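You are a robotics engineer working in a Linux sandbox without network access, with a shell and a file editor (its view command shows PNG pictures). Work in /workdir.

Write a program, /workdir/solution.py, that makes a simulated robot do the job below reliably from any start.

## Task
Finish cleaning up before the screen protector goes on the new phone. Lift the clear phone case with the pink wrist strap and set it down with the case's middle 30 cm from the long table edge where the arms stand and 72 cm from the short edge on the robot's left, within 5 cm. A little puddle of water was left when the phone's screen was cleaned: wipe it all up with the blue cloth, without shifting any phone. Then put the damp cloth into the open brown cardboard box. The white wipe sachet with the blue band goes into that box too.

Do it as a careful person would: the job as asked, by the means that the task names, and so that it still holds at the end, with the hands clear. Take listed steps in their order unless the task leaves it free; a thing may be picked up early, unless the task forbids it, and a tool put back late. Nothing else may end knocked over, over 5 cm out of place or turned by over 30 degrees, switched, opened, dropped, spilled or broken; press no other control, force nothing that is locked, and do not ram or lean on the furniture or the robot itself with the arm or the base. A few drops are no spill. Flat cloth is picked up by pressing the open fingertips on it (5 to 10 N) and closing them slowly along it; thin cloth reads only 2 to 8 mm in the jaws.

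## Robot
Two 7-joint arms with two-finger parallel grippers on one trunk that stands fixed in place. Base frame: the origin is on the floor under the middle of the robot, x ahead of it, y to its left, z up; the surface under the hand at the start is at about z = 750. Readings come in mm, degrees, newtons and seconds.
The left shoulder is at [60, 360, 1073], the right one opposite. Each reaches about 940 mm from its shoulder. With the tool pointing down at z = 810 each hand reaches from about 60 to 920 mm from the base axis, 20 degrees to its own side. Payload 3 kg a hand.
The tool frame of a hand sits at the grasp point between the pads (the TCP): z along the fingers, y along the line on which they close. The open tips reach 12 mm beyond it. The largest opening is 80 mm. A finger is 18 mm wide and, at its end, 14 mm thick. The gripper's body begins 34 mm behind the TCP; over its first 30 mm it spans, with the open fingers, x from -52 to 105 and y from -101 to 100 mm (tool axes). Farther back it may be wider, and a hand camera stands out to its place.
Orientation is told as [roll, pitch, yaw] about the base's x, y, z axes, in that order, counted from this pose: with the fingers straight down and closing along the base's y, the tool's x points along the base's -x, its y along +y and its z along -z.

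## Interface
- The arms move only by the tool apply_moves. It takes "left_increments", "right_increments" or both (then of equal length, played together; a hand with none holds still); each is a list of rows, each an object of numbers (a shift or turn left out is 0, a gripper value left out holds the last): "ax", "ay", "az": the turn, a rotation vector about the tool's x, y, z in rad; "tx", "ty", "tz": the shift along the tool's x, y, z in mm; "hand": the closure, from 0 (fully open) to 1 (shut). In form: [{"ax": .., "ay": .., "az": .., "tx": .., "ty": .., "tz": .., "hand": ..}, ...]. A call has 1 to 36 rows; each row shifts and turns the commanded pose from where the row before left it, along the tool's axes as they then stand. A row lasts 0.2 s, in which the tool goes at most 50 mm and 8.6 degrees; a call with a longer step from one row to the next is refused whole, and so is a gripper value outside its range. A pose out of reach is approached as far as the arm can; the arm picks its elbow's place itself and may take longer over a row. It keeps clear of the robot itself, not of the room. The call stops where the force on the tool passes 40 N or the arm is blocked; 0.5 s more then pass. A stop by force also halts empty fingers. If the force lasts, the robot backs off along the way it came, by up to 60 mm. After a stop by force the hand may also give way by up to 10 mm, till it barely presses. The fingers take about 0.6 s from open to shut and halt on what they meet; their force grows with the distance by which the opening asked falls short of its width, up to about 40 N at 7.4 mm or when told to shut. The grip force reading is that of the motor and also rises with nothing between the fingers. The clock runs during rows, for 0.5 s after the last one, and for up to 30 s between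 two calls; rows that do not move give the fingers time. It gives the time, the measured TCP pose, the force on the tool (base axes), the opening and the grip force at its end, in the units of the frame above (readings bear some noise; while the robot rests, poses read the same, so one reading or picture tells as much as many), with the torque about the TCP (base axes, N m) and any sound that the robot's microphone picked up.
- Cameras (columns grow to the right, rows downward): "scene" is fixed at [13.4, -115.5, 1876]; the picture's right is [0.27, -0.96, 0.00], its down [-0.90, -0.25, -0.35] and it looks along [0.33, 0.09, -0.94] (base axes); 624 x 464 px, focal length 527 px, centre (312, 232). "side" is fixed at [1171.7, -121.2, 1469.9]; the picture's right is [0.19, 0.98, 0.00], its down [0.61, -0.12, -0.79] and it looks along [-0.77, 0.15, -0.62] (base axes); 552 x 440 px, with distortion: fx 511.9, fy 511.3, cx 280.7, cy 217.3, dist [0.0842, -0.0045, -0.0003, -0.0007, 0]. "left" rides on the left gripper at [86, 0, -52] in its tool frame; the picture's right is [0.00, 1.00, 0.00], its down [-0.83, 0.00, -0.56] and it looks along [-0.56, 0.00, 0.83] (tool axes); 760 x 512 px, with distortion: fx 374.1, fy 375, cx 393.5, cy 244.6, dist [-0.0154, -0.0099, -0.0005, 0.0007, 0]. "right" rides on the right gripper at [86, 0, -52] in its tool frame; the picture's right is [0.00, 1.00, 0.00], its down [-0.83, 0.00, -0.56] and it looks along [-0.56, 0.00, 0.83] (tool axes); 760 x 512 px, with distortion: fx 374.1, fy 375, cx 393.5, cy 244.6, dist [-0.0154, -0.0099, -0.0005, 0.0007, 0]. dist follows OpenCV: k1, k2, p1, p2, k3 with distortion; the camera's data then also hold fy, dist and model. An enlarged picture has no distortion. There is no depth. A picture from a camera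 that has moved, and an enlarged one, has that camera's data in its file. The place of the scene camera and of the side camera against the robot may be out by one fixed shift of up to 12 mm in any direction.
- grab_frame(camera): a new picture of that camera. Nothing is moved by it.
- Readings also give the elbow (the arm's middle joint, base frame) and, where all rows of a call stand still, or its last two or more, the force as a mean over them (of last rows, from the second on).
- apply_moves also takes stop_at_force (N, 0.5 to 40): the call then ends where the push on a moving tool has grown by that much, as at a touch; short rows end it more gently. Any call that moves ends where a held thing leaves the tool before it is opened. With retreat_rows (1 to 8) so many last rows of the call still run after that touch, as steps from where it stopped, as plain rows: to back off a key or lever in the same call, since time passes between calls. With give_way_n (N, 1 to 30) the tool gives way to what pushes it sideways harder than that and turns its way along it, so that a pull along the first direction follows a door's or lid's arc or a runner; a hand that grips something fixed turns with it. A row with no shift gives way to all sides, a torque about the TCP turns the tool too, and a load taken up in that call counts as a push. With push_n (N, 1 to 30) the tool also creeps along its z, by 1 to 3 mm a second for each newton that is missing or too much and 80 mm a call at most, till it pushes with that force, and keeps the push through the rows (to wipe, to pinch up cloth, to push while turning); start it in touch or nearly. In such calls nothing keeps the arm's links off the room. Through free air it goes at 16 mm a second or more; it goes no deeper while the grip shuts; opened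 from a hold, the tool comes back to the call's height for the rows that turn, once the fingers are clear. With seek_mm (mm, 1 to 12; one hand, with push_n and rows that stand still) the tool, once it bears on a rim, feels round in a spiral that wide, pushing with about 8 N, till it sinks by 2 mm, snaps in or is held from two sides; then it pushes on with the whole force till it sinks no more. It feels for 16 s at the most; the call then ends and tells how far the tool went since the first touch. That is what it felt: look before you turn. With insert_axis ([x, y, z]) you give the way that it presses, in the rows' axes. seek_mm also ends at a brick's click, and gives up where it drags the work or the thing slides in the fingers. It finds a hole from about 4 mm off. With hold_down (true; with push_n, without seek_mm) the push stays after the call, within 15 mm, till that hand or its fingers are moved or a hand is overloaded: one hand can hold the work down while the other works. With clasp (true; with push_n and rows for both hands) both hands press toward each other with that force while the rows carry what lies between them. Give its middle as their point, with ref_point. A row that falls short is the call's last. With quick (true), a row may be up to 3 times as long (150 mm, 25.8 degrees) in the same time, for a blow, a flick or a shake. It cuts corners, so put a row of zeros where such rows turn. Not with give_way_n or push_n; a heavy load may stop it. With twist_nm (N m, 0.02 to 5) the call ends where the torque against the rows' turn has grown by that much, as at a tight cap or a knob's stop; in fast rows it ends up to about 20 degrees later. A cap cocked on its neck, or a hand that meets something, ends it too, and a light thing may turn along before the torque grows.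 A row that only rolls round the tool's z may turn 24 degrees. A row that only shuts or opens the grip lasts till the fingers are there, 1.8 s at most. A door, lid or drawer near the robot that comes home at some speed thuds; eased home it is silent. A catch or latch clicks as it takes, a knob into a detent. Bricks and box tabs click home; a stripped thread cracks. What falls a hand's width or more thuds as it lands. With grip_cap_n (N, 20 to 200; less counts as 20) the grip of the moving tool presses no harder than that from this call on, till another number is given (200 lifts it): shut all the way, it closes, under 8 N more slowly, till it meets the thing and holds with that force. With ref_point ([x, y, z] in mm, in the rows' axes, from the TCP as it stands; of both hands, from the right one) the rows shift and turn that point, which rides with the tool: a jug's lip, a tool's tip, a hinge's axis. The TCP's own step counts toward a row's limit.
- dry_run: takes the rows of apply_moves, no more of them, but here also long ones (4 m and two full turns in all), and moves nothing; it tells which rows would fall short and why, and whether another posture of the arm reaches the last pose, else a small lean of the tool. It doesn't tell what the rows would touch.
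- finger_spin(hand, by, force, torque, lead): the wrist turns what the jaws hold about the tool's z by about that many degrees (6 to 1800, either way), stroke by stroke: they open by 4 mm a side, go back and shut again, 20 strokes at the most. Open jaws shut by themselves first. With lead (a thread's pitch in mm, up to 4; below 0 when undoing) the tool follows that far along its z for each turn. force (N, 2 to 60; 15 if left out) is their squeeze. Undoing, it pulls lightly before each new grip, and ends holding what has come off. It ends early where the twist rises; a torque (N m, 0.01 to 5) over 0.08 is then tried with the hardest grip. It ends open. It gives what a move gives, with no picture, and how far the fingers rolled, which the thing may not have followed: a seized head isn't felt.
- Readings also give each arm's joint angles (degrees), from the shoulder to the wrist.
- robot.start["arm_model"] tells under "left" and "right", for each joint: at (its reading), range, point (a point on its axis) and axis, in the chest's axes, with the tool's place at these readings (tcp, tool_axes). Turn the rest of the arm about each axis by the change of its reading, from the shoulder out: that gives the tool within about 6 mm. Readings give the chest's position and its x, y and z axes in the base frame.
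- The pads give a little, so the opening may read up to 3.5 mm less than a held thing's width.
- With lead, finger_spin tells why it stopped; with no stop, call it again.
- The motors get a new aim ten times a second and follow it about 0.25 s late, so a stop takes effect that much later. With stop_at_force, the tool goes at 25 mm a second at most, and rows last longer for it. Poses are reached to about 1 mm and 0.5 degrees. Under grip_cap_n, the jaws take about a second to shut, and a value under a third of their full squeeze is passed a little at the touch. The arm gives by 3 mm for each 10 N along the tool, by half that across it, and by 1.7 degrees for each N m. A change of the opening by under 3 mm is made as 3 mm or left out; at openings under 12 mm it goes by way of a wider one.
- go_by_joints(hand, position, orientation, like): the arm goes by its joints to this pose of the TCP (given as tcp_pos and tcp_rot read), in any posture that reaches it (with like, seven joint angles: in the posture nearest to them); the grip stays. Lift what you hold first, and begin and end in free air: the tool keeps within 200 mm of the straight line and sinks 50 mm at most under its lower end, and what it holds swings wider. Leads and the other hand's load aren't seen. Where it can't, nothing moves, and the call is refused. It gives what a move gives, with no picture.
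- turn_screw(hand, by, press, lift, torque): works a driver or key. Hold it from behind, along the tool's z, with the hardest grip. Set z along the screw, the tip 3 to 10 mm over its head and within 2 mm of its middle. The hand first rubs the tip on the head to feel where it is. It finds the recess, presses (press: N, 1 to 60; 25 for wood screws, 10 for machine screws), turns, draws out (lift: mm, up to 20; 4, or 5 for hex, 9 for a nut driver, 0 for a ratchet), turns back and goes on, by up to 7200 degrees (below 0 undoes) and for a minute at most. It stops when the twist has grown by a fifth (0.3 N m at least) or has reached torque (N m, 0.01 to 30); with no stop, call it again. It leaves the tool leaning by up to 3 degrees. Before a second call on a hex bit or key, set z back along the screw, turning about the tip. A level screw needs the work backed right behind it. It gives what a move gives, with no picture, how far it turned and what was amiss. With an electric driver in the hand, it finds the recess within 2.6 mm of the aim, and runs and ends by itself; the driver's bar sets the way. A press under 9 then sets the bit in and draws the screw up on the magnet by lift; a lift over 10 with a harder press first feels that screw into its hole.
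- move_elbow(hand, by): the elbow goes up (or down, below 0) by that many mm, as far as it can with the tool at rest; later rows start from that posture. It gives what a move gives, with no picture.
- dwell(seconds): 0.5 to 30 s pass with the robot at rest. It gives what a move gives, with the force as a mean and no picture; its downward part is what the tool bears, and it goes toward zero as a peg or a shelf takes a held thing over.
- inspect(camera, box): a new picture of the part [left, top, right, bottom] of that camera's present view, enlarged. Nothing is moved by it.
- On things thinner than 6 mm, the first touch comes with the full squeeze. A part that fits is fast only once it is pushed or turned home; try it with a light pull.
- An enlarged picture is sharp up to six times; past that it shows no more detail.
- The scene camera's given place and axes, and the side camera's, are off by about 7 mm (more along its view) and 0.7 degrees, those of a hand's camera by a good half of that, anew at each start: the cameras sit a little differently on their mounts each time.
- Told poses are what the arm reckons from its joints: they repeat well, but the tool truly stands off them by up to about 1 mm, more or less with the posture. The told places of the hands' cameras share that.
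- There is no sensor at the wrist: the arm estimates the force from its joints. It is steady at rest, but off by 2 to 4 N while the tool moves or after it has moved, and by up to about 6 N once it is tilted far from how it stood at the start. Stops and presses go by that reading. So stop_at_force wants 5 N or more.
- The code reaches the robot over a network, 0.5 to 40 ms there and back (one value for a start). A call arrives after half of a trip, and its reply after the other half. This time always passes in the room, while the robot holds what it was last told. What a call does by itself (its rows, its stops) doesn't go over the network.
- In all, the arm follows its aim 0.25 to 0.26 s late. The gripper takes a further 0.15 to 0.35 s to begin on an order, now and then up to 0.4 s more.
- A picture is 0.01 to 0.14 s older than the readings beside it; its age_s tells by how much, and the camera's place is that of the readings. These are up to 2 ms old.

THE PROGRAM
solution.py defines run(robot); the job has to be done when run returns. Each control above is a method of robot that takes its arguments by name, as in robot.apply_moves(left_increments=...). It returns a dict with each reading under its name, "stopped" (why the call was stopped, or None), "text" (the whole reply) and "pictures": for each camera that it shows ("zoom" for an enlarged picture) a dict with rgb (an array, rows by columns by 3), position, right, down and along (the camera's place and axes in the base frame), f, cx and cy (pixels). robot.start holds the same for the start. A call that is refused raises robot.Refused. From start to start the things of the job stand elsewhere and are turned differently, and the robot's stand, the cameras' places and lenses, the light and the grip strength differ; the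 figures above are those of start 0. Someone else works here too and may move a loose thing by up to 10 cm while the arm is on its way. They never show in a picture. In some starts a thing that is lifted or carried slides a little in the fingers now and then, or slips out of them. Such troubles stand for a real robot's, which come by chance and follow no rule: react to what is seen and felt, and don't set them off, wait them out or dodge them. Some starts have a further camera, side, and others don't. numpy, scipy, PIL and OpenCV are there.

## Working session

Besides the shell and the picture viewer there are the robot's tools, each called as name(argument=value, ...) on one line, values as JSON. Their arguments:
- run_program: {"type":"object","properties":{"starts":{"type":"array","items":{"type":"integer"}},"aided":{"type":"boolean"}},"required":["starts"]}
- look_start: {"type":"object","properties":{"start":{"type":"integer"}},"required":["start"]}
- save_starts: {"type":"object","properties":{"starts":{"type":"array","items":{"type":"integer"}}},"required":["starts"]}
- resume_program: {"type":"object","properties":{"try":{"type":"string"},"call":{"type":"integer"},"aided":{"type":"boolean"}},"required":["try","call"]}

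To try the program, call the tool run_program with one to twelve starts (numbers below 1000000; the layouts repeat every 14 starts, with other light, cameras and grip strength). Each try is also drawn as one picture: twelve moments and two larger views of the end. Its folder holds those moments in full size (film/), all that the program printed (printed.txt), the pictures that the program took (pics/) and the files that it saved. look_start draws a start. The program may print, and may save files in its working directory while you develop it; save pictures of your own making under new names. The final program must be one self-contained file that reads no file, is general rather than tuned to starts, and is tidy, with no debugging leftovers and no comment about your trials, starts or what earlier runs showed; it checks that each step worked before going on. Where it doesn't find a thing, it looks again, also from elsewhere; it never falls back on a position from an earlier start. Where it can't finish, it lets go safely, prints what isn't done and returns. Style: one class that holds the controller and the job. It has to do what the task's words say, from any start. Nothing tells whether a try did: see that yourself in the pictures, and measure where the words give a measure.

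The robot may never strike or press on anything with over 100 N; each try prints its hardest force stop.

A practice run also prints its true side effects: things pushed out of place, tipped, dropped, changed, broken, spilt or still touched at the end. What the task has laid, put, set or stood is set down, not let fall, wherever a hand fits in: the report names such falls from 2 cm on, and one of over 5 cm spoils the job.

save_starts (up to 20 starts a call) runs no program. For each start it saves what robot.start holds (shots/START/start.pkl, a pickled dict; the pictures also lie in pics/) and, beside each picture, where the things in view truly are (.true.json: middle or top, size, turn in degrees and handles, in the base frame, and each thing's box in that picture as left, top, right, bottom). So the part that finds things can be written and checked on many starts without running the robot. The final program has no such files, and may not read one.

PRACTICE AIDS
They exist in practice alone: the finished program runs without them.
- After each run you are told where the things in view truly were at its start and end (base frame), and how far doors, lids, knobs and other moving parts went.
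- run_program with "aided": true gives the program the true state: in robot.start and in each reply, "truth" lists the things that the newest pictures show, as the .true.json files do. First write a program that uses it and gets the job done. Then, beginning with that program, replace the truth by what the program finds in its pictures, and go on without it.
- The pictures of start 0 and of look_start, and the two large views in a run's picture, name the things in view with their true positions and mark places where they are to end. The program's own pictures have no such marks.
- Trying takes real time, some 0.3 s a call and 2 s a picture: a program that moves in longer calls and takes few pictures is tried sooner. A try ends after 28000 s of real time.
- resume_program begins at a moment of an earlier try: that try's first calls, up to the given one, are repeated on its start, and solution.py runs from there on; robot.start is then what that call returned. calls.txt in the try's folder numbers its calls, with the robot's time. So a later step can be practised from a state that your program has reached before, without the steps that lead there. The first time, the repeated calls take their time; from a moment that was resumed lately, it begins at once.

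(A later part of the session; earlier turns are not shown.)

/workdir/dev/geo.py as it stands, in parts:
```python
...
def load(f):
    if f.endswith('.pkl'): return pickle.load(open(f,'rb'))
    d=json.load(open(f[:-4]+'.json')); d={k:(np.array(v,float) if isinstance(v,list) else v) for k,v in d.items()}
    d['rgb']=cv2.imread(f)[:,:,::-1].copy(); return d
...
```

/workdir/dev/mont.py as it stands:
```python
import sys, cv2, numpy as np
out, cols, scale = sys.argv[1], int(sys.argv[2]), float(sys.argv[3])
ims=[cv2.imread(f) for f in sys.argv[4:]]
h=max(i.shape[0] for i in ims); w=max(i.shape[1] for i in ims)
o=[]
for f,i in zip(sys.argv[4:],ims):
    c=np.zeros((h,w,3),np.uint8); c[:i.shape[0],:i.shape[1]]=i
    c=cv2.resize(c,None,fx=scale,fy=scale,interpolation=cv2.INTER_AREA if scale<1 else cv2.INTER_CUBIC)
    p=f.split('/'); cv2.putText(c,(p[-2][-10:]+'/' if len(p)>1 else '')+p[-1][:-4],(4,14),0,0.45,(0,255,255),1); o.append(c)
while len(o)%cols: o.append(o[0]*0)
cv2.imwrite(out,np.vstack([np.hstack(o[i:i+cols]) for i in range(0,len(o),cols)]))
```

View /workdir/view/m1.png

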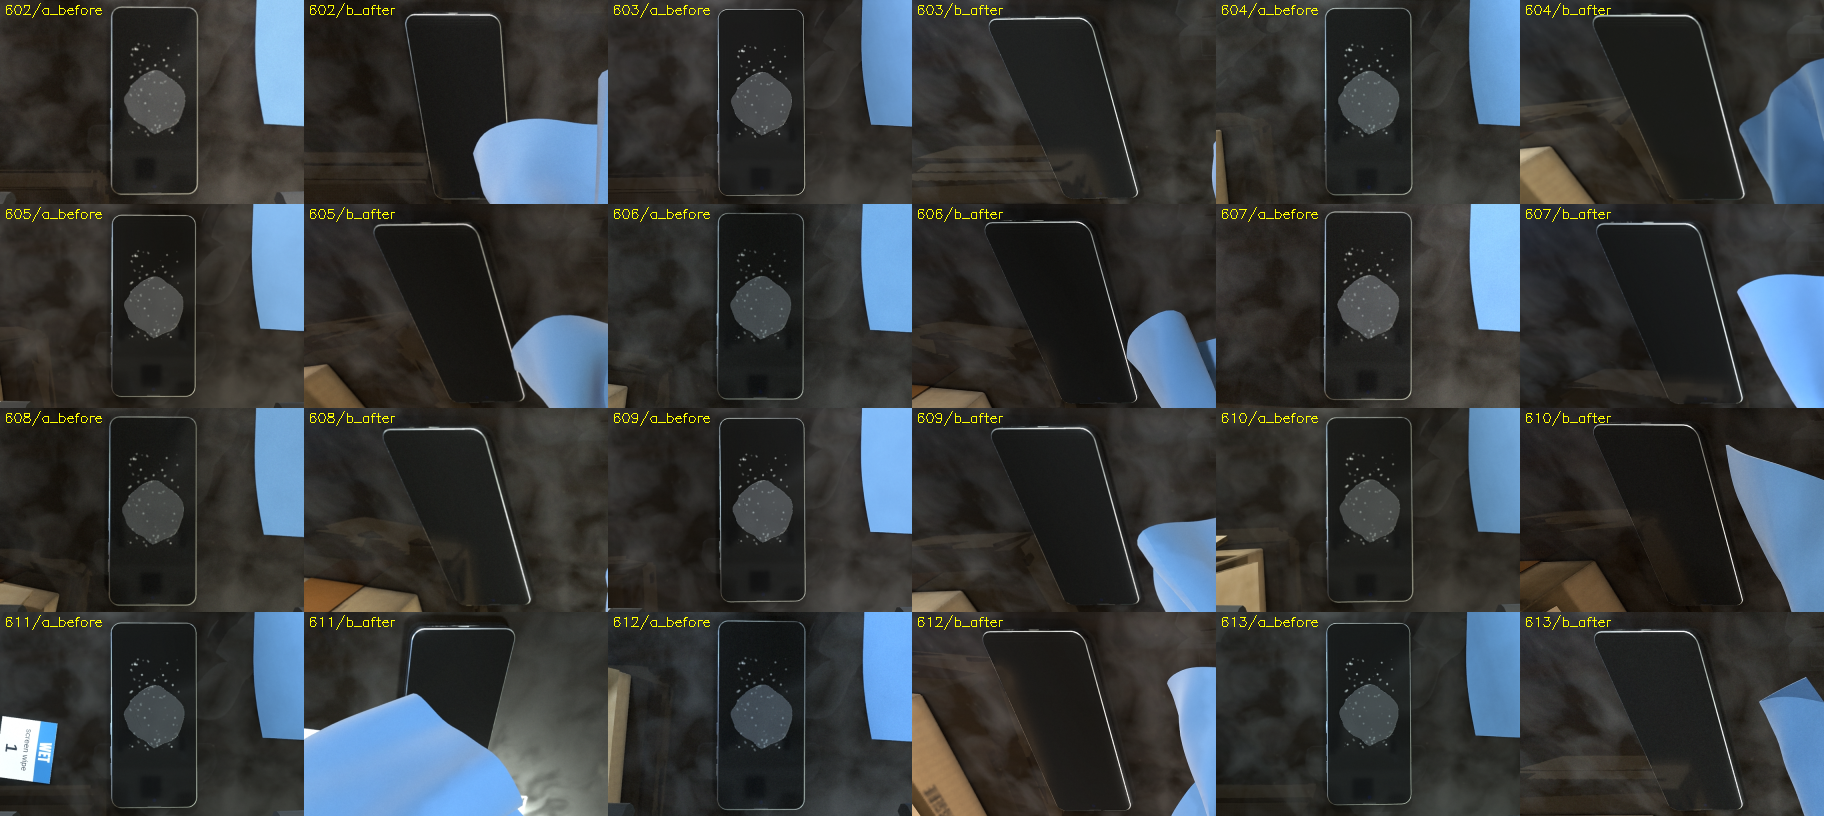

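```bash
cd /workdir && sed -n 900,1469p solution.py | head -c 29500
```

```text
                if found and found[0] > best:
                    best, self.places[name] = found

    def get_bearings(self):
        if self.box is None:
            self.survey(("case", "phone", "cloth", "sachet"))

    def measure_box(self):
        """Look into the box, note its pose and give a top view of its opening."""
        for _ in range(2):
            aim = self.box
            picture = self.look_at(self.nearest_hand(aim), aim, 430.0)
            seen = self.see_box([picture], aim)
            self.box = aim if seen is None else seen
            if self.gap(self.box, aim) < 15:
                break
        view = self.top_view(picture, self.box, self.BOX_RIM + 25, self.RIM, 1.0)
        view["rgb"] = cv2.GaussianBlur(view["rgb"], (0, 0), 1.2)
        if "sachet" not in self.taken:
            self.box_without_sachet = view
        return view

    def sight(self, name, distance):
        """Look at a thing's last place and note where it lies now; give the picture if it shows there."""
        hand = self.nearest_hand(self.places[name])
        picture = self.look_at(hand, self.places[name], distance)
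        found = self.see(name, picture, self.places[name])
        if found is None:
            return None
        self.places[name] = found[1]
        if hand not in self.camera_errors and name != "cloth" and distance < 350:
            picture = self.calibrate(hand, name, picture, distance)
        return picture

    def calibrate(self, hand, name, first, distance):
        """Learn how the camera sits shifted on its mount by seeing the same thing with the hand turned."""
        pose = self.places[name]
        views = [self.viewpoint(pose, distance, 0.0, self.yaw(hand) + turn) for turn in (90, -90, 60, -60)]
        views = [view for view in views if self.reaches(hand, *view)]
        if not views:
            return first
        yaw = min(views[:2], key=lambda view: abs(self.wrist_turn(hand, *view[:2])[0]))[1]
        second = self.look(hand, pose, distance, 0.0, yaw)
        found = self.see(name, second, pose)
        if found is None:
            return first
        effects = [np.column_stack([picture["right"][:2], picture["down"][:2]]) for picture in (first, second)]
        error = np.linalg.solve(effects[0] - effects[1], pose[:2] - found[1][:2])
        self.places[name] = found[1]
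        if np.linalg.norm(error) > 16:
            return second
        self.camera_errors[hand] = error
        self.places[name][:2] -= effects[1] @ error
        return self.prepare(second, hand)

    def find(self, name):
        """Pose of a thing and a close picture of it; if it has gone, look from higher up and all round."""
        for tries_left in (2, 1, 0):
            if name in self.places:
                picture = self.sight(name, 290.0) or (self.sight(name, 480.0) and self.sight(name, 290.0))
                if picture:
                    return self.places[name], picture
                del self.places[name]
            if tries_left:
                self.survey((name,))
        raise LookupError("the %s was not found" % name)

    def hover(self, hand, name, target, yaw, opening, limit, pitch=0.0):
        """Come to rest over a thing, make sure that it has not been moved, and give its pose if it shows.

        After several mishaps this slanting view no longer counts against the one from above.
        """
        self.approach = opening
        self.travel(hand, target, yaw, pitch, opening)
        found = self.see(name, self.grab(hand), self.places[name])
        if found and self.gap(found[1], self.places[name]) < limit + 3 * self.mishaps:
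            return found[1]
        if found and self.mishaps < self.PATIENCE // 2:
            raise RuntimeError("the %s has been moved" % name)
        return None

    # ------------------------------------------------------------------ sliding a thing into the open

    def drags(self, name, grip_costs):
        """Plans for the shortest slide to a place for which `grip_costs` tells of room for a grip."""
        pose, (length, width) = self.places[name], self.FLAT_THINGS[name]
        spine = self.to_base(pose, np.outer((-1, 0, 1), (max(length - width, 0), 0)))
        shifts = self.lattice(*[np.arange(-204, 205, 12.0)] * 2).reshape(-1, 2)
        way = spine[:, None, None] + shifts[:, None] * np.linspace(0, 1, 8)[:, None]
        room = np.min([self.from_box(self.at_height(way, self.TABLE)), self.on_table(way),
                       self.from_things(way, but=(name,))], axis=(0, 1)) - width
        costs = grip_costs(pose[:2] + shifts) + np.linalg.norm(shifts, axis=-1) + 5 * np.maximum(22 - room, 0).mean(-1)
        costs[(room.min(-1) < np.minimum(room[:, 0] - 2, 10)) | (np.linalg.norm(shifts, axis=-1) < 25)] = np.inf
        if not np.isfinite(costs.min()):
            return
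        shift = self.at_height(shifts[costs.argmin()], 0)
        for hand, yaw in itertools.product(self.SHOULDER, range(-180, 180, 10)):
            stances = []
            for pitch, lead in itertools.product((0, -8, -16, -22), (0, 9)):
                contact = self.at_height(pose[:2], self.TABLE + 3) + lead * shift / np.linalg.norm(shift)
                position = self.fingers_on(contact, yaw, pitch)
                ends = position + np.outer((0, 0.5, 1), shift)
                clearance = self.hand_clearance(ends, yaw, pitch).min()
                if clearance > -8 and self.reaches(hand, ends, yaw, pitch).all():
                    cost = (0.5 * lead - 0.2 * pitch - min(clearance, self.BOX_MARGIN)
                            + 4 * (hand != self.nearest_hand(pose))
                            + 0.02 * abs(self.wrist_turn(hand, position, yaw)[0]))
                    stances.append((cost, hand, [(ends[0], yaw, pitch), (ends[-1], yaw, pitch)]))
            yield from sorted(stances, key=lambda stance: stance[0])[:1]

    def drag(self, name, grip_costs):
        """Slide a thing along under the shut fingertips; the case may stand propped up on its strap."""
        hand, way = self.workable(self.drags(name, grip_costs))
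        if hand is None:
            raise LookupError("no hand can take the %s where it lies" % name)
        (position, yaw, pitch), shift = way[0], way[1][0] - way[0][0]
        above = position + (0, 0, 32 if name == "case" else 7)
        self.travel(hand, (*position[:2], self.OVER_BOX), yaw, pitch, 30.0)
        self.hover(hand, name, above + (0, 0, 18), yaw, 30.0, 15, pitch)
        self.move(hand, above, yaw, pitch, step=6.0, opening=0.0)
        self.touch_down(hand, position[2], 0.5)
        self.play(hand, self.shift_rows(hand, (0, 0, -4.5), 1.0) + self.shift_rows(hand, shift * 1.08, 5.0))
        self.play(hand, self.shift_rows(hand, (0, 0, 30), 10.0))
        self.places[name] = self.places[name] + shift

    # ------------------------------------------------------------------ the case

    def case_spots(self, goal):
        """For each heading, what it costs to lay the case at the goal or at a stop on the way there."""
        close = self.lattice(*[np.arange(-21, 22, 7)] * 2).reshape(-1, 2)
        close = close[np.linalg.norm(close, axis=-1) < 23]
        stops = self.to_base(self.table, self.lattice(np.arange(60, 460, 15), np.arange(-800, -150, 15)))
        spots = np.vstack([goal + close, stops.reshape(-1, 2)])
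        is_stop = np.arange(len(spots)) >= len(close)
        distance = np.linalg.norm(spots - goal, axis=-1)
        body = self.lattice(np.linspace(-1, 1, 7) * self.CASE[0], np.linspace(-1, 1, 5) * self.CASE[1])
        strap = self.lattice(self.CASE[0] + np.linspace(0.2, 1, 5) * self.STRAP_LENGTH, (-40, 0, 40))
        shape = np.vstack([body.reshape(-1, 2), strap.reshape(-1, 2)])
        costs = {}
        for heading in range(-180, 180, 10):
            points = spots[:, None] + shape @ self.spin(heading).T
            room = np.min([self.from_box(self.at_height(points, self.TABLE)), self.on_table(points),
                           self.from_things(points, but=("case",)) - 15], axis=(0, 2))
            costs[heading] = (np.where(is_stop, 1000 + 0.5 * distance, 3 * distance)
                              + 4 * np.maximum(40 - room, 0) + 60 * np.maximum(8 - room, 0)
                              + 600 * self.cluttered(self.clutter, points))
        return spots, is_stop, costs

    def plan_case(self, pose, picture, goal):
        """Choose the hand, the hold on a long wall, the pose to lay the case in and the way there.

        Where the hand that can take the case does not reach the goal, it is laid within the other's reach.
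        The wall beside the camera hole is the second choice, since there a finger can pass the case's floor.
        """
        spots, is_stop, costs = self.case_spots(goal)
        clutter = self.see_clutter([picture], pose, (140, 140))
        plans = []
        for hand, hold, flip in itertools.product(self.SHOULDER, np.array(self.CASE_HOLDS), (0, 180)):
            start = self.at_height(self.to_base(pose, hold), self.ON_TABLE)
            if not self.fits(hand, start, pose[2] + flip):
                continue
            stroke = self.lattice((-9, 0, 9), np.sign(hold[1]) * np.arange(15, 31, 3)).reshape(-1, 2)
            finger = self.to_base(pose, hold + stroke)
            effort = (2000 * self.cluttered(clutter, finger) + 2000 * (self.from_things(finger, ("case",)).min() < 3)
                      + 400 * self.times_missed(start[:2], pose[2]) + 250 * (hold[1] < 0) + abs(hold[0] - 25))
            options = []
            for heading, cost in costs.items():
                yaw = heading + flip
                ways = self.at_height(spots, 0)[:, None] + self.glide((0, 0, heading), hold)
                ends = ways[:, -1]
                relayed = (self.reaches(self.other_hand(hand), ends, yaw)
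                           | self.reaches(self.other_hand(hand), ends, yaw + 180))
                usable = self.reaches(hand, ways, yaw).all(-1) & (relayed | ~is_stop)
                turn = sum(self.wrist_turn(hand, ends, yaw)) - sum(self.wrist_turn(hand, start, pose[2] + flip))
                total = np.where(usable, cost + effort + 0.3 * np.abs(turn), np.inf)
                for index in np.argsort(total)[:8]:
                    if np.isfinite(total[index]) and self.hand_clearance(ways[index], yaw).min() > self.BOX_MARGIN:
                        options.append((total[index], hand, hold, flip, np.array([*spots[index], heading])))
                        break
            plans += sorted(options, key=lambda option: option[0])[:9:4]
        if not plans:
            return None
        plans.sort(key=lambda plan: plan[0])
        for _, hand, hold, flip, target in plans + plans[:1]:
            carry = self.plan_carry(hand, pose, hold, flip, target)
            lift = [((*self.to_base(pose, hold), z), pose[2] + flip, 0.0) for z in (self.ON_TABLE, self.CASE_CARRY)]
            descent = [(point, target[2] + flip, 0.0) for point in self.glide(target, hold)[1:]]
            if self.can_follow(hand, lift + carry + descent):
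                break
        return hand, hold, flip, target, carry

    def glide(self, target, hold):
        """TCP positions of the slant on which the case comes down to that pose."""
        return np.array([(*self.to_base(target, hold + (back, 0)), z) for back, z in self.CASE_GLIDE])

    def pick_case(self, hand, pose, hold, flip):
        """Pinch one long wall from inside and outside, with the fingertips clear of what lies under the case."""
        point = self.to_base(pose, hold)
        self.hover(hand, "case", (*point, self.TABLE + 85), pose[2] + flip, 32.0, 12)
        self.case_laid = False
        self.move(hand, (*point, self.ON_TABLE + 28), pose[2] + flip, step=20.0)
        for _ in range(2):
            if not self.sink(hand, self.CASE_GRIP, 1.0, 5):
                break
            self.play(hand, self.shift_rows(hand, (0, 0, 2), 2))
        if self.position(hand)[2] > self.CASE_GRIP + 5.5 + 12 * self.mishaps:
            raise RuntimeError("a finger came down on the case's wall")
        self.play(hand, [{"hand": closure} for closure in (0.7, 0.8, 0.9, 1.0)] + [{}], grip_cap_n=200)
        self.take(hand, "case", 0.15, 4.0)
        self.rise(hand, self.position(hand)[2] + 30, 10.0)
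        self.rise(hand, self.CASE_CARRY, 25.0)

    def plan_carry(self, hand, pose, hold, flip, target):
        """Way points that keep the case and its hanging strap off the box, and well over the table beside it."""
        above = np.array([*self.to_base(target, (self.CASE_GLIDE[0][0], 0)), target[2]])
        first, last = (sum(self.wrist_turn(hand, self.to_base(end, hold), end[2] + flip)) for end in (pose, above))
        route = self.round_box(pose[:2], above[:2], 126.0)
        lengths = np.cumsum([0, *np.linalg.norm(np.diff(route, axis=0), axis=-1)])
        stations = np.linspace(0, lengths[-1], int(lengths[-1] / 65) + 2)
        points = np.column_stack([np.interp(stations, lengths, values) for values in route.T])
        shifts = np.arange(-70, 71, 5)
        ways = [(0.0, first, [])]

        def cheapest_to(yaw):
            return min(((total + (yaw - before) ** 2, way) for total, before, way in ways), key=lambda item: item[0])

        for point, course in zip(points[1:], self.bearing(points[2:] - points[:-2])):
            middles, longer = self.to_base((*point, course), np.outer(shifts, (0, 1))), []
            risk = (np.maximum(125 - self.on_table(middles), 0) ** 2 + 10 * np.abs(shifts)
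                    + np.maximum(125 - self.outside(self.box, self.BOX_RIM, middles), 0) ** 2)
            for yaw in np.arange(min(first, last) - 60, max(first, last) + 60, 5):
                positions = self.at_height(middles + self.spin(yaw - flip) @ hold, self.CASE_CARRY)
                strap = self.outside(self.box, self.BOX_RIM, middles + self.spin(yaw - flip) @ (self.CASE[0], 0))
                corners = middles[:, None] + self.corners(self.CASE) @ self.spin(yaw - flip).T
                body = self.outside(self.box, self.BOX_RIM, corners).min(-1)
                unwound = np.isclose(sum(self.wrist_turn(hand, positions, yaw)), yaw)
                usable = unwound & self.reaches(hand, positions, yaw)
                cost = risk + 10 * np.maximum(np.maximum(72 - strap, 32 - body), 0) ** 2 + 1e6 * ~usable
                total, way = cheapest_to(yaw)
                longer.append((total + cost.min(), yaw, way + [(positions[cost.argmin()], yaw, 0.0)]))
            ways = longer
        return cheapest_to(last)[1] + [(self.glide(target, hold)[0], last, 0.0)]

    def lay_case(self, hand, hold, flip, target):
        """Glide the case down backward, so that the strap trails out flat and does not prop it up."""
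        glide = self.glide(target, hold)
        for tries_left in (2, 1, 0):
            for point in glide[1:]:
                self.move(hand, point, target[2] + flip, step=10.0)
            if self.touch_down(hand, self.ON_TABLE - 1, force=8) < self.ON_TABLE + 8 or not tries_left:
                break
            self.rise(hand, self.CASE_CARRY - 50, 15.0)
            self.move(hand, glide[0], step=15.0)
        self.play(hand, self.shift_rows(hand, (0, 0, 1.2), 2))
        self.places["case"] = target
        self.case_laid = True
        self.let_go(hand, 28.0)

    def case_grips(self, places, heading):
        """For each of these places, 0 if some hold on a case lying there has ample room, or else infinity."""
        usable = [self.fits(hand, self.at_height(places + self.spin(heading) @ hold, self.ON_TABLE), heading + flip,
                            margin=self.BOX_MARGIN + 25)
                  for hand, hold, flip in itertools.product(self.SHOULDER, self.CASE_HOLDS, (0, 180))]
        return np.where(np.any(usable, axis=0), 0, np.inf)

    def move_case(self, tolerance=GOAL_TOLERANCE):
        goal = self.to_base(self.table, self.GOAL_FROM_EDGES)
        for _ in range(6):
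            pose, picture = self.find("case")
            if self.case_laid and self.gap(pose, goal) < tolerance:
                return
            plan = self.plan_case(pose, picture, goal)
            if plan is None:
                self.drag("case", lambda places: self.case_grips(places, pose[2]))
                continue
            hand, hold, flip, target, way = plan
            self.pick_case(hand, pose, hold, flip)
            self.follow(hand, way, 28.0)
            self.lay_case(hand, hold, flip, target)
        raise LookupError("the case cannot be brought to its place")

    # ------------------------------------------------------------------ the cloth and the puddle

    def cloth_pinches(self, pose, picture):
        """Plans for a pinch near the cloth's middle with both fingertips on it and on the same level."""
        view = self.cloth_patch(picture, pose, (160, 160))
        if view is None:
            raise RuntimeError("the cloth does not show clearly")
        cloth = {"mask": view["mask"], "origin": view["points"][0, 0]}
        shifts = self.lattice(*[np.arange(-60, 61, 10)] * 2).reshape(-1, 2)
        places = self.at_height(pose[:2] + shifts, self.ON_TABLE)
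        stroke = self.lattice((-9, 9), np.linspace(-54, 54, 9)).reshape(-1, 2)
        for hand, turn in itertools.product(self.SHOULDER, range(0, 360, 15)):
            yaw = pose[2] + turn
            points = places[:, None, :2] + stroke @ self.spin(yaw).T
            room = self.from_things(points, but=("cloth",))
            level = (room.min(-1) > 5) | (room.max(-1) < -5)
            cost = (np.linalg.norm(shifts, axis=-1) + 150 * (1 - self.cluttered(cloth, points))
                    + abs(self.wrap(turn, 90)) + 0.1 * np.abs(self.wrist_turn(hand, places, yaw)[0])
                    + 40 * (hand != self.nearest_hand(pose)) + self.crampedness(hand, pose))
            usable = level & (self.on_table(points).min(-1) > 0) & self.fits(hand, places, yaw)
            if usable.any() and self.box_yaws(hand, "cloth"):
                best = np.where(usable, cost, np.inf).argmin()
                yield cost[best], hand, [(places[best], yaw, 0.0)]

    def pick_cloth(self, **extra_costs):
        """Press the open fingertips on the cloth and close them slowly along it; either hand may bear an extra cost."""
        plans = self.cloth_pinches(*self.find("cloth"))
        hand, way = self.workable((cost + extra_costs.get(hand, 0), hand, way) for cost, hand, way in plans)
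        if hand is None:
            raise LookupError("no hand can take the cloth where it lies")
        point, yaw = way[0][0][:2], way[0][1]
        self.hover(hand, "cloth", (*point, self.TABLE + 110), yaw, 80.0, 30)
        self.move(hand, (*point, self.ON_TABLE + 22), yaw, step=20.0)
        self.touch_down(hand, self.ON_TABLE)
        self.press(hand, 4.0 + self.mishaps)
        for _ in range(3):
            closures = np.arange(1.0, 1 - self.opening(hand) / 80, -0.065)[::-1]
            if not self.play(hand, [{"hand": closure} for closure in closures] + [{"hand": 1.0}], grip_cap_n=200):
                break
        self.take(hand, "cloth", 1.2 if self.mishaps < 2 else 0.3, 25.0)
        self.rise(hand, self.TABLE + 110, 15.0)
        return hand

    def screen_view(self, hand, picture):
        phone = self.places["phone"]
        corners = self.at_height(self.to_base(phone, self.corners(np.add(self.PHONE, 8))), self.SCREEN)
        return self.see_water(self.enlarge(hand, picture, corners), phone)

    def check_screen(self, hand, wet, views):
        """Look at the phone past the held cloth, note its pose and tell which of the wet cells still show.

        Water keeps its place on the screen from view to view, while reflections do not.
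        """
        away = np.sign(self.places["phone"][1] - self.box[1])
        seen = 0
        for ahead, aside, z in ((-20, 150, 190), (-70, -110, 260), (-90, 170, 260), (-50, 90, 350), (-120, 100, 220)):
            phone = self.places["phone"]
            place = (phone[0] + ahead, phone[1] + away * aside, self.TABLE + z)
            if not self.reaches(hand, place, 0.0):
                continue
            self.travel(hand, place, 0.0)
            picture = self.grab(hand)
            found = self.see_phone(picture, phone)
            if found:
                self.places["phone"] = found[1]
                view = self.screen_view(hand, picture)
                seen += view["hidden"][wet].mean() < 0.1
                suspect = view["mask"] | (view["hidden"] & self.water["mask"])
                wet = suspect & (cv2.dilate(wet.astype(np.uint8), self.disc(11)) > 0)
            if seen >= views or not wet.any():
                break
        if not seen and wet.any():
            raise RuntimeError("the phone's screen does not show")
        return wet

    def plan_sweep(self, hand, wet, spacing):
        """The cost, the yaw, the pitch and the way of a wipe in lanes along the screen, from a dry place on.

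        It runs up and down the middle first, so that no water is pushed over a long edge. Where the
        box stands close, the hand leans away from it, and the lanes go as far as there is room.
        """
        phone, water = self.places["phone"], self.water["grid"][wet]
        limit = np.subtract(self.PHONE, (18, 9))
        low, high = (np.clip(end, -limit, limit) for end in (water.min(0) - (14, 2), water.max(0) + (14, 2)))
        raster = self.lattice(np.linspace(low[0], high[0], 21),
                              np.linspace(low[1], high[1], int((high[1] - low[1]) / spacing) + 2))
        raster = self.at_height(self.to_base(phone, raster), self.SCREEN)
        for axis in (0, 1):
            if self.from_box(raster.take(0, axis)).mean() < self.from_box(raster.take(-1, axis)).mean():
                raster = np.flip(raster, axis)
        drops = self.to_base(phone, water[::len(water) // 400 + 1])
        options = []
        for yaw, pitch in itertools.product(phone[2] + np.arange(0, 360, 15), (0.0, -11.0, -22.0)):
            room = self.fits(hand, self.fingers_on(raster, yaw, pitch), yaw, pitch, 6.0)
            missed = np.linalg.norm(drops[:, None] - raster[room][:, :2], axis=-1).min(-1, initial=200) - spacing / 2
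            cost = (5 * np.mean(np.maximum(missed, 0) ** 2) - 30 * room.mean() - pitch
                    + 0.1 * abs(self.wrap(yaw - phone[2], 180)) + 0.01 * abs(self.wrist_turn(hand, phone, yaw)[0]))
            options.append((cost, yaw, pitch, room))
        cost, yaw, pitch, room = min(options, key=lambda option: option[0])
        lanes = [lane[free][[0, -1]] for lane, free in zip(raster.swapaxes(0, 1), room.T) if free.any()]
        if not lanes:
            return cost, yaw, pitch, None
        middle = lanes[len(lanes) // 2][[0, 1, 0]]
        way = np.vstack([middle] + [lane[::(-1) ** count] for count, lane in enumerate(lanes)])
        return cost, yaw, pitch, self.fingers_on(way, yaw, pitch)

    def sweep(self, hand, wet, spacing, depth):
        """Wipe to and fro, that much deeper than the first touch: so lightly that the phone stays where it is."""
        _, yaw, pitch, way = self.plan_sweep(hand, wet, spacing)
        if way is None:
            raise LookupError("the box leaves no room to wipe")
        self.travel(hand, way[0] + (0, 0, 70), yaw, pitch)
        self.move(hand, way[0] + (0, 0, 20), yaw, pitch, step=12.0)
        self.touch_down(hand, way[0][2])
        rows = self.shift_rows(hand, (0, 0, -depth), 1)
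        for leg in np.diff(way, axis=0):
            rows += self.shift_rows(hand, leg, 7.0)
        if self.play(hand, rows):
            raise RuntimeError("the wiping was stopped")
        self.rise(hand, self.TABLE + 110, 15.0)

    def wipe_phone(self):
        if self.water is None:
            phone, picture = self.find("phone")
            self.water = self.screen_view(self.nearest_hand(phone), picture)
            if self.water["mask"].mean() < 0.05:
                self.water["mask"][:] = True
        hand = self.pick_cloth(**{hand: 12 * self.plan_sweep(hand, self.water["mask"], self.SWEEPS[0][0])[0]
                                  for hand in self.SHOULDER})
        wet = self.check_screen(hand, self.water["mask"], 1) | self.water["mask"]
        for spacing, depth in self.SWEEPS:
            self.sweep(hand, wet, spacing, depth)
            wet = self.check_screen(hand, np.ones_like(wet), 3)
            if not wet.any():
                return
        raise LookupError("water is left on the phone")

    # ------------------------------------------------------------------ the sachet

    def sachet_grips(self, hand, places, heading, clutter, margin):
        """What each of the four grips across the sachet costs at each of these places."""
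        level = self.at_height(places, self.ON_TABLE)
        costs = []
        for turn in (0, 90, 180, 270):
            yaw = heading + turn
            spread = np.outer((-1, 1), self.SACHET[turn % 180 == 0] + np.array([13, 17, 22])).ravel()
            tips = places[:, None] + self.lattice((-9, 9), spread).reshape(-1, 2) @ self.spin(yaw).T
            room = np.minimum(self.hand_clearance(level, yaw), self.hand_clearance(level, yaw, self.SEAT_ANGLE))
            usable = (self.reaches(hand, level, yaw) & self.reaches(hand, level, yaw, self.SEAT_ANGLE)
                      & (room > margin) & (self.on_table(tips).min(-1) > 0) & (self.times_missed(places, yaw) == 0)
                      & (self.from_things(tips, but=("sachet",)).min(-1) > 3) & bool(self.box_yaws(hand, "sachet")))
            cost = (300 * self.cluttered(clutter, tips) + 0.2 * np.abs(self.wrist_turn(hand, level, yaw)[0])
                    + np.maximum(40 - room, 0) + 100 * (hand != self.nearest_hand(places.mean(0)))
                    + self.crampedness(hand, places))
            costs.append(np.where(usable, cost, np.inf))
        return np.array(costs)

    def sachet_pinches(self, pose, clutter):
        """Plans for a grip on the sachet where it lies."""
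        level = (*pose[:2], self.ON_TABLE)
        for hand in self.SHOULDER:
            costs = self.sachet_grips(hand, pose[None, :2], pose[2], clutter, self.BOX_MARGIN)[:, 0]
            for cost, yaw in zip(costs, pose[2] + np.arange(0, 360, 90)):
                if np.isfinite(cost):
                    lifted = (*pose[:2], self.CARRY["sachet"])
                    yield cost, hand, [(level, yaw, 0.0), (level, yaw, self.SEAT_ANGLE), (lifted, yaw, 0.0)]

    def pinch_sachet(self, hand, pose, turn):
        """Take the sachet by two edges and roll the pads onto them, which seats it deeper in the jaws."""
        width = 2 * self.SACHET[turn % 180 == 0]
        seen = self.hover(hand, "sachet", (*pose[:2], self.ON_TABLE + 26), pose[2] + turn, width + 14, 15)
        if seen is None and self.mishaps < 2:
            raise RuntimeError("the sachet is no longer under the hand")
        seen = pose if seen is None else seen
        yaw = pose[2] + turn + self.wrap(seen[2] - pose[2], 90)
        raised = 11.0 * (self.from_things(pose[:2], but=("sachet",)) < 0)
        self.move(hand, (*(seen[:2] + pose[:2]) / 2, self.ON_TABLE + 7 + raised), yaw, step=7.0)
        self.touch_down(hand, self.ON_TABLE, 0.5)
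        self.play(hand, [{"hand": 1.0}, {}, {}], grip_cap_n=20)
        self.take(hand, "sachet", width - 5, width + 4)
        roll = [{"ay": np.radians(self.SEAT_ANGLE / 8), "tz": -0.2}] * 8
        if self.play(hand, roll, ref_point=[-9, 0, self.TIP]):
            raise RuntimeError("the sachet could not be seated")
        self.rise(hand, self.position(hand)[2] + 15, 5.0)
        self.move(hand, (*pose[:2], self.CARRY["sachet"]), yaw, step=22.0)

    def pick_sachet(self):
        for _ in range(3):
            pose, picture = self.find("sachet")
            clutter = self.see_clutter([picture], pose, (200, 200))
            hand, way = self.workable(self.sachet_pinches(pose, clutter))
            if hand:
                self.pinch_sachet(hand, pose, round(way[0][1] - pose[2]))
                return hand
            self.drag("sachet", lambda places: np.min(
                [self.sachet_grips(hand, places, pose[2], clutter, self.BOX_MARGIN + 14) for hand in self.SHOULDER],
                axis=(0, 1)))
        raise LookupError("the sachet cannot be brought into the open")

    # ------------------------------------------------------------------ the box

    def shows_in_box(self, name):
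        """Whether the box holds a blue patch clear of its rim (the cloth) or a new pale one (the sachet)."""
        view = self.measure_box()
        inside = (np.abs(view["grid"]) < self.BOX_RIM - 3).all(-1)
        if name == "cloth":
            red, _, blue = cv2.split(view["rgb"])
            tint = (blue - red) / (blue + red + 20)
            labels, _ = ndimage.label((tint > np.median(tint[inside]) + 0.24) & view["free"])
            patches = [labels == label for label in np.unique(labels[inside]) if label]
            cloth = max(patches, key=lambda patch: patch[inside].sum(), default=labels < 0)
            return cloth.sum() > 500 and inside[cloth].mean() > 0.97
        gain = np.log((view["rgb"].min(-1) + 15) / (self.box_without_sachet["rgb"].min(-1) + 15))
        paler = (gain > max(np.median(gain[inside]), 0) + 0.28) & inside & view["free"]
        labels, _ = ndimage.label(cv2.morphologyEx(paler.astype(np.uint8), cv2.MORPH_OPEN, self.disc(9)))
        return any(450 < area < 2200 for area in np.bincount(labels.ravel())[1:])

    def has_fallen_in(self, na
```

```bash
cd /workdir && python3 dev/mont.py view/m1.png 4 0.6 $(ls runs/052_start602/pics/*_zoom.png | tail -n 8) $(ls runs/052_start611/pics/*_zoom.png); sed -n '/def has_fallen_in/,$p' solution.py
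```

```text
    def has_fallen_in(self, name):
        """Whether a thing that got away has ended in the box; a sight of it on the table counts first."""
        inside = self.shows_in_box(name)
        seen = name in self.places and self.sight(name, 420.0) is not None
        if seen and self.outside(self.box, self.BOX_RIM, self.places[name][:2]) > 0:
            return False
        return inside or (seen and name == "sachet")

    def hover_over_box(self, hand):
        """Bring the load in just over the rim, and see with the other hand that the box is still there."""
        name = self.grips[hand]["name"]
        over = self.at_height(self.box[:2], self.CARRY[name])
        yaws = self.box_yaws(hand, name)
        if not yaws:
            raise LookupError("the %s hand does not reach the box" % hand)
        present = self.wrist_turn(hand, self.position(hand), self.yaw(hand))[0]
        yaw = min(yaws, key=lambda yaw: abs(self.wrist_turn(hand, over, yaw)[0] - 0.7 * present))
        self.travel(hand, over, yaw)
        seen = self.see_box([self.grab(self.other_hand(hand))], self.box)
        if seen is not None and self.gap(seen, self.box) > 42 + 12 * self.mishaps:
            self.box = seen
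            raise RuntimeError("the box has been moved")
        if name == "cloth":
            self.move(hand, (*over[:2], self.RIM + 25), step=25.0)

    def lower_into_box(self, hand):
        """Let go as deep in the box as the fingers reach; the hand itself is wider than the opening."""
        self.hover_over_box(hand)
        self.sink(hand, self.RELEASE, 5.0, 10)
        if self.position(hand)[2] > self.RIM:
            raise RuntimeError("the fingers met something over the box")
        self.places[self.grips[hand]["name"]] = self.box.copy()
        self.let_go(hand, 70.0)

    def put_away(self, name, pick):
        hand = next((hand for hand, grip in self.grips.items() if grip["name"] == name), None)
        if hand or name not in self.taken or not self.has_fallen_in(name):
            self.lower_into_box(hand or pick())
            if not self.shows_in_box(name):
                raise RuntimeError("the %s does not show inside the box" % name)
        self.places.pop(name, None)

    # ------------------------------------------------------------------ the job

    def attempt(self, step):
        """Carry out a step, starting it afresh after each mishap; tell whether it worked."""
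        self.mishaps = 0
        while self.mishaps < self.PATIENCE:
            try:
                self.get_bearings()
                step()
                return True
            except (RuntimeError, LookupError, ValueError, cv2.error, self.robot.Refused) as trouble:
                print("Trouble:", trouble)
                self.mishaps += self.PATIENCE // 2 if isinstance(trouble, LookupError) else 1
                self.recover()
        return False

    def run(self):
        steps = (("moving the case", self.move_case),
                 ("wiping the phone", self.wipe_phone),
                 ("putting the cloth into the box", lambda: self.put_away("cloth", self.pick_cloth)),
                 ("putting the sachet into the box", lambda: self.put_away("sachet", self.pick_sachet)),
                 ("moving the case", lambda: self.move_case(self.GOAL_TOLERANCE + 7)))
        done = {title: self.attempt(step) for title, step in steps}
        self.attempt(lambda: [self.park(hand) for hand in self.SHOULDER])
        undone = [title for title in done if not done[title]]
        print("Not done: " + ", ".join(undone) if undone else "All done.")


def run(robot):
    DeskCleanup(robot).run()
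```

View /workdir/view/m1.png

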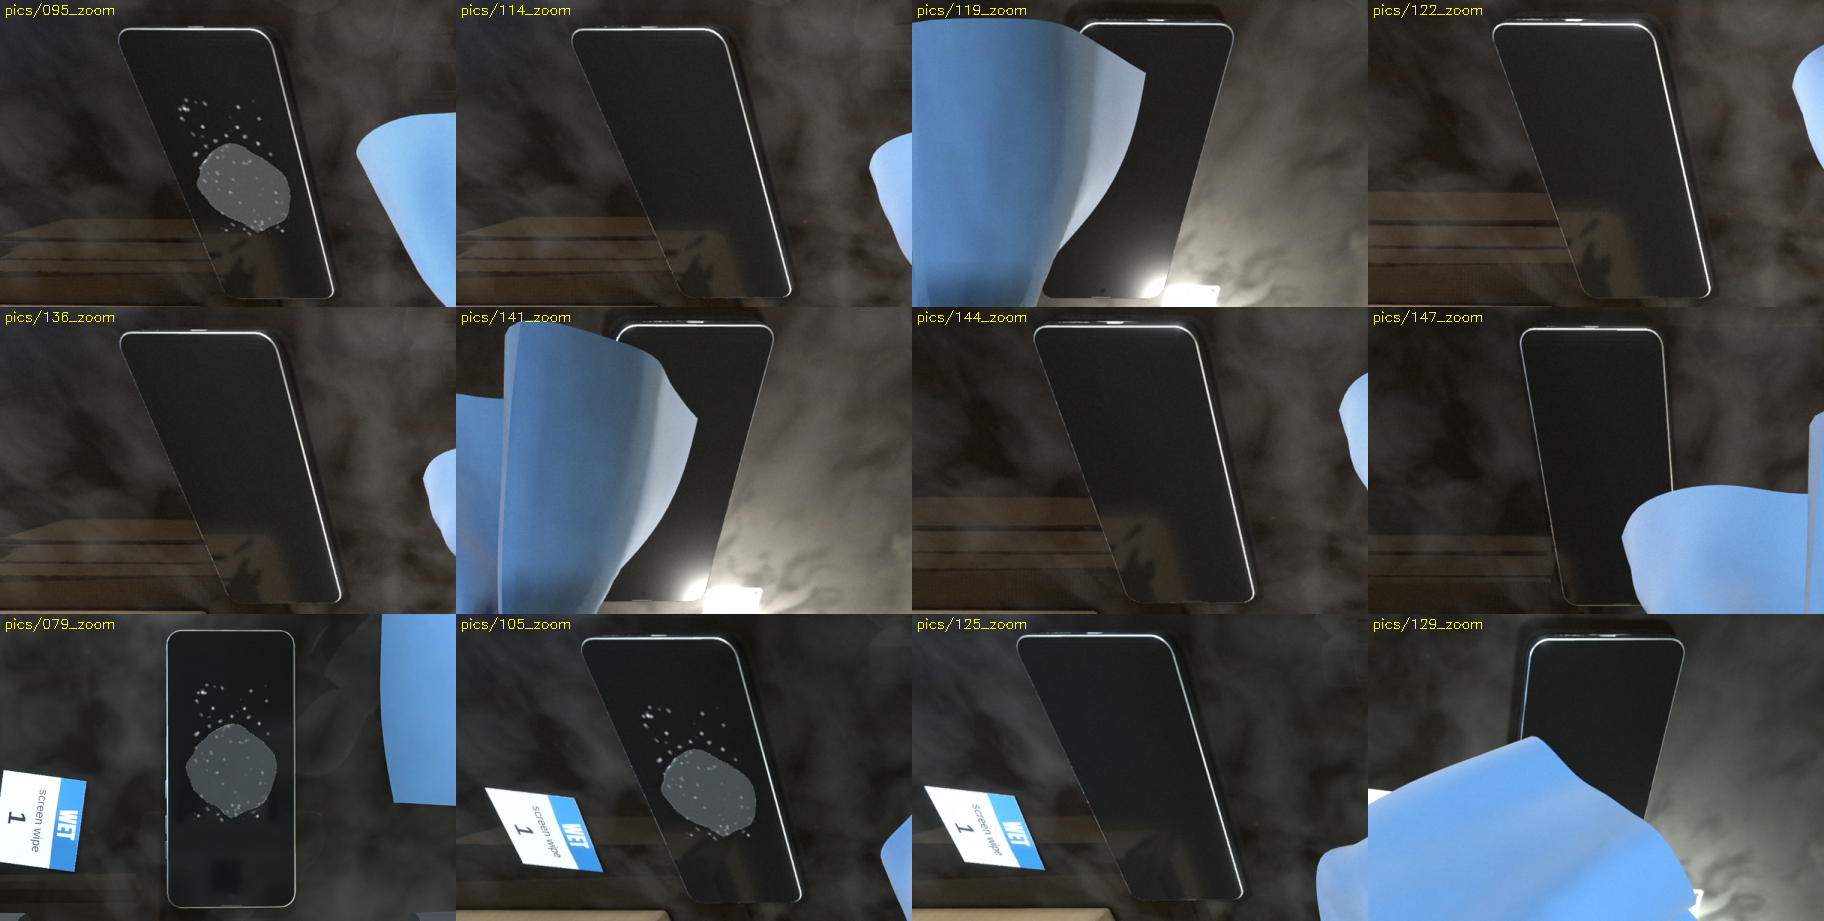

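View /workdir/runs/052_start612/film.png

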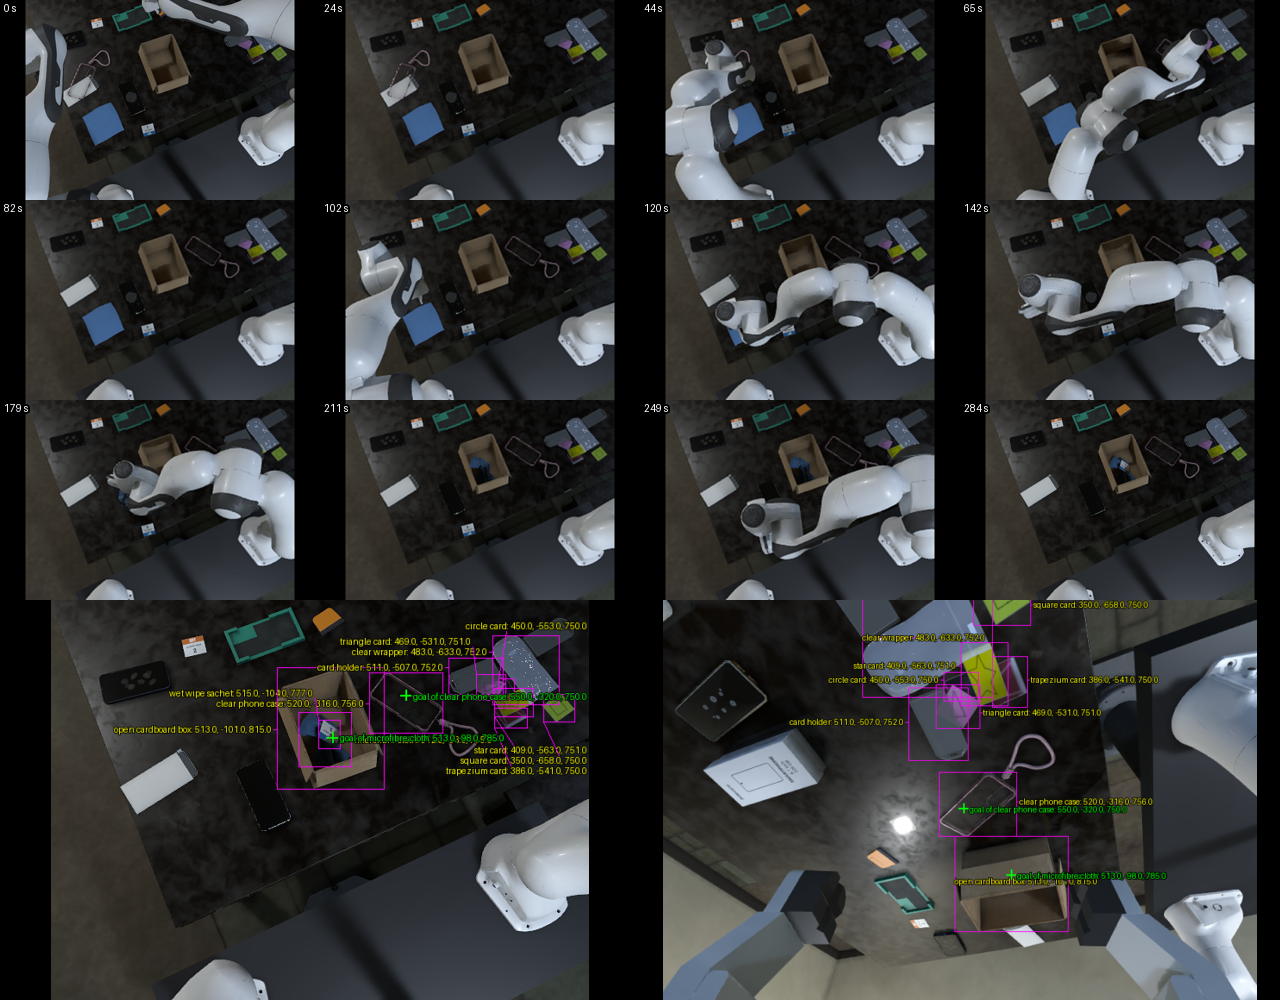

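```bash
cd /workdir && ls runs/052_start602/pics | head -8; python3 - <<'E'
import cv2, json, glob
for s in (602,):
    for f in sorted(glob.glob(f'runs/052_start{s}/film/*.png')): print(f, cv2.imread(f).shape)
    j=sorted(glob.glob(f'runs/052_start{s}/pics/*scene*.json'))
    print(j[:3], json.load(open(j[0])) if j else None)
E
head -5 runs/052_start602/calls.txt; cat runs/052_start602/printed.txt; cat dev/odd.sh; sed -n 1,60p dev/trace.py
```

```text
000_left.json
000_left.png
000_right.json
000_right.png
000_scene.json
000_scene.png
000_side.json
000_side.png
runs/052_start602/film/00_0s.png (400, 640, 3)
runs/052_start602/film/01_19s.png (400, 640, 3)
runs/052_start602/film/02_42s.png (400, 640, 3)
runs/052_start602/film/03_71s.png (400, 640, 3)
runs/052_start602/film/04_89s.png (400, 640, 3)
runs/052_start602/film/05_112s.png (400, 640, 3)
runs/052_start602/film/06_136s.png (400, 640, 3)
runs/052_start602/film/07_163s.png (400, 640, 3)
runs/052_start602/film/08_206s.png (400, 640, 3)
runs/052_start602/film/09_258s.png (400, 640, 3)
runs/052_start602/film/10_306s.png (400, 640, 3)
runs/052_start602/film/11_340s.png (400, 640, 3)
['runs/052_start602/pics/000_scene.json'] {'position': [60.8, -68.2, 1898.5], 'right': [0.3124, -0.9499, 0.0], 'down': [-0.9117, -0.2999, -0.281], 'along': [0.2669, 0.0878, -0.9597], 'f': 533.3, 'cx': 312.0, 'cy': 232.0, 'age_s': 0.1}
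1 3.6 s apply_moves
2 5.3 s apply_moves
3 5.4 s grab_frame
4 6.9 s apply_moves
5 7.0 s grab_frame
All done.
#!/bin/sh
# only the unusual lines of each trace
cd /workdir
for d in runs/$1_start*; do echo "== ${d#runs/}: $(grep -c 'survey' $d/trace.txt) surveys; scr $(grep check_screen $d/trace.txt | sed 's/.*-> //; s/mm2//; s/, /,/g' | tr '\n' ' ') td $(grep 'touch_down ->' $d/trace.txt | awk '{printf "%s ", $4}') open $(grep 'take(' $d/trace.txt | awk '{printf "%s ", $NF}')"
grep -e '! [^m]' -e 'can_follow' -e 'stop:' -e 'clings -> True' -e 'in_box.*False' -e 'reach' -e fallen $d/trace.txt | grep -v 'hover_over' | sed 's/RuntimeError//; s/, /,/g; s/the force on the tool.* limit//' | cut -c1-150; done


def _trace():
    import pickle, traceback
    log = open('trace.txt', 'w')
    def fmt(v):
        if isinstance(v, dict): return 'pic' if 'rgb' in v else '{}'
        if isinstance(v, np.ndarray) and v.dtype == bool: return '%.0fmm2' % (v.sum() / 4)
        if isinstance(v, np.ndarray): return str(np.round(v, 1).tolist()) if v.size < 7 else 'n=%d' % len(v)
        if isinstance(v, (tuple, list)): return '(' + ','.join(map(fmt, v)) + ')' if len(v) < 7 else 'n=%d' % len(v)
        if isinstance(v, (float, np.floating)): return '%.1f' % v
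        return 'fn' if callable(v) else str(v)
    count = [0]; tiles = []
    def wrapm(name, args):
        f = getattr(DeskCleanup, name)
        def g(self, *a, **k):
            try:
                r = f(self, *a, **k)
            except (RuntimeError, LookupError) as e:
                print('%.0f ! %s %r' % (self.state['clock'], name, e), {h: (self.position(h).tolist(), self.opening(h)) for h in self.SHOULDER} if name in ('take', 'touch_down', 'play', 'sink') else '', file=log, flush=True)
                if name == 'move': print('     at', fmt(self.position(a[0])), self.state[a[0] + '_tcp_rot'], 'aim', fmt(a[1:]), 'J', np.round(self.state[a[0] + '_joint angles']).astype(int).tolist(), self.state['text'][-200:] if 'reach' in str(e) else '', file=log)
                raise
            if name == 'play':
                if r and 'as much as' not in r: print('%.0f stop: %s' % (self.state['clock'], r[11:70]), self.opening(a[0]), self.state[a[0] + '_contact_force'], self.position(a[0])[2], file=log, flush=True)
                return r
            extra = ' open %.1f z %.1f' % (self.opening(a[0]), self.position(a[0])[2]) if name == 'take' else ' err %s' % fmt(self.camera_errors.get(a[0])) if name == 'calibrate' else ' %s %s' % (fmt(self.places['phone']), '') if name == 'check_screen' else ''
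            if name == 'plan_sweep': w = self.to_local(self.places['phone'], r[3][:, :2]); extra = ' x %d..%d' % (w[:, 0].min(), w[:, 0].max())
            if name in ('touch_down', 'press'): extra = ' F%s z%.1f' % (fmt(np.array(self.state[a[0] + '_contact_force'])), self.position(a[0])[2])
            if name == 'can_follow' and r or name == 'move': return r
            if name in ('take', 'hover_over_box'): print('    J', np.round(self.state[a[0] + '_joint angles']).astype(int).tolist(), file=log)
            if name == 'plan_case': print('%.0f plan_case %s' % (self.state['clock'], r and fmt(r[:4])), file=log, flush=True); return r
            if name == 'workable': print('%.0f workable %s' % (self.state['clock'], (r[0], fmt(r[1][0]), fmt(r[1][-1])) if r[0] else None), file=log, flush=True); return r
            if name == 'see_box': extra = ' was ' + fmt(self.box)
            if name == 'hover_over_box': extra = ' ' + fmt(self.box)
            print('%.0f %s%s -> %s%s' % (self.state['clock'], name, fmt(a[:args]) if args else '', fmt(r), extra), file=log, flush=True)
            return r
        setattr(DeskCleanup, name, g)
    for n, k in (('find', 1), ('calibrate', 1), ('plan_case', 0), ('touch_down', 0), ('drag', 1), ('take', 2), ('check_screen', 0), ('shows_in_box', 1), ('workable', 0), ('move', 0), ('has_fallen_in', 1), ('can_follow', 1), ('press', 0), ('see_box', 0), ('survey', 1), ('plan_sweep', 0), ('cloth_clings', 0), ('play', 0), ('hover_over_box', 0), ('hover', 2)): wrapm(n, k)
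    def tile(view):
        im = np.clip(255 * (view['rgb'] / 255) ** 0.6, 0, 255).astype(np.uint8)[..., ::-1].copy()
        cv2.drawContours(im, cv2.findContours(view['mask'].astype(np.uint8), cv2.RETR_LIST, cv2.CHAIN_APPROX_NONE)[0], -1, (0, 0, 255), 1)
        return im
    water = DeskCleanup.see_water
    def sw(self, picture, phone):
        count[0] += 1; pickle.dump((picture, phone), open('water%d.pkl' % count[0], 'wb')); v = water(self, picture, phone); tiles.append(tile(v)); cv2.imwrite('screens.png', np.hstack(tiles)); return v
    DeskCleanup.see_water = sw
    mb = DeskCleanup.measure_box
    def m(self):
        p = mb(self); count[0] += 1; pickle.dump((p, self.box, self.table), open('box%d.pkl' % count[0], 'wb')); self.lastbox = p; return p
    DeskCleanup.measure_box = m
    rn = DeskCleanup.run
    def run2(self):
        rn(self)
        if 'phone' in self.places:
            try:
                ph = self.places['phone']; p = self.look_at('left', ph, 290.0)
                p = self.enlarge('left', p, self.at_height(self.to_base(ph, self.corners(np.add(self.PHONE, 28))), self.SCREEN)); self.park('left')
                g = lambda v: np.clip(255 * (v['rgb'] / 255) ** 0.7, 0, 255).astype(np.uint8)[:250, :, ::-1]
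                cv2.imwrite('final.png', np.hstack([g(self.top_view(p, ph, (100, 66), self.SCREEN, 0.8)), g(self.lastbox)]))
            except Exception: traceback.print_exc()
```

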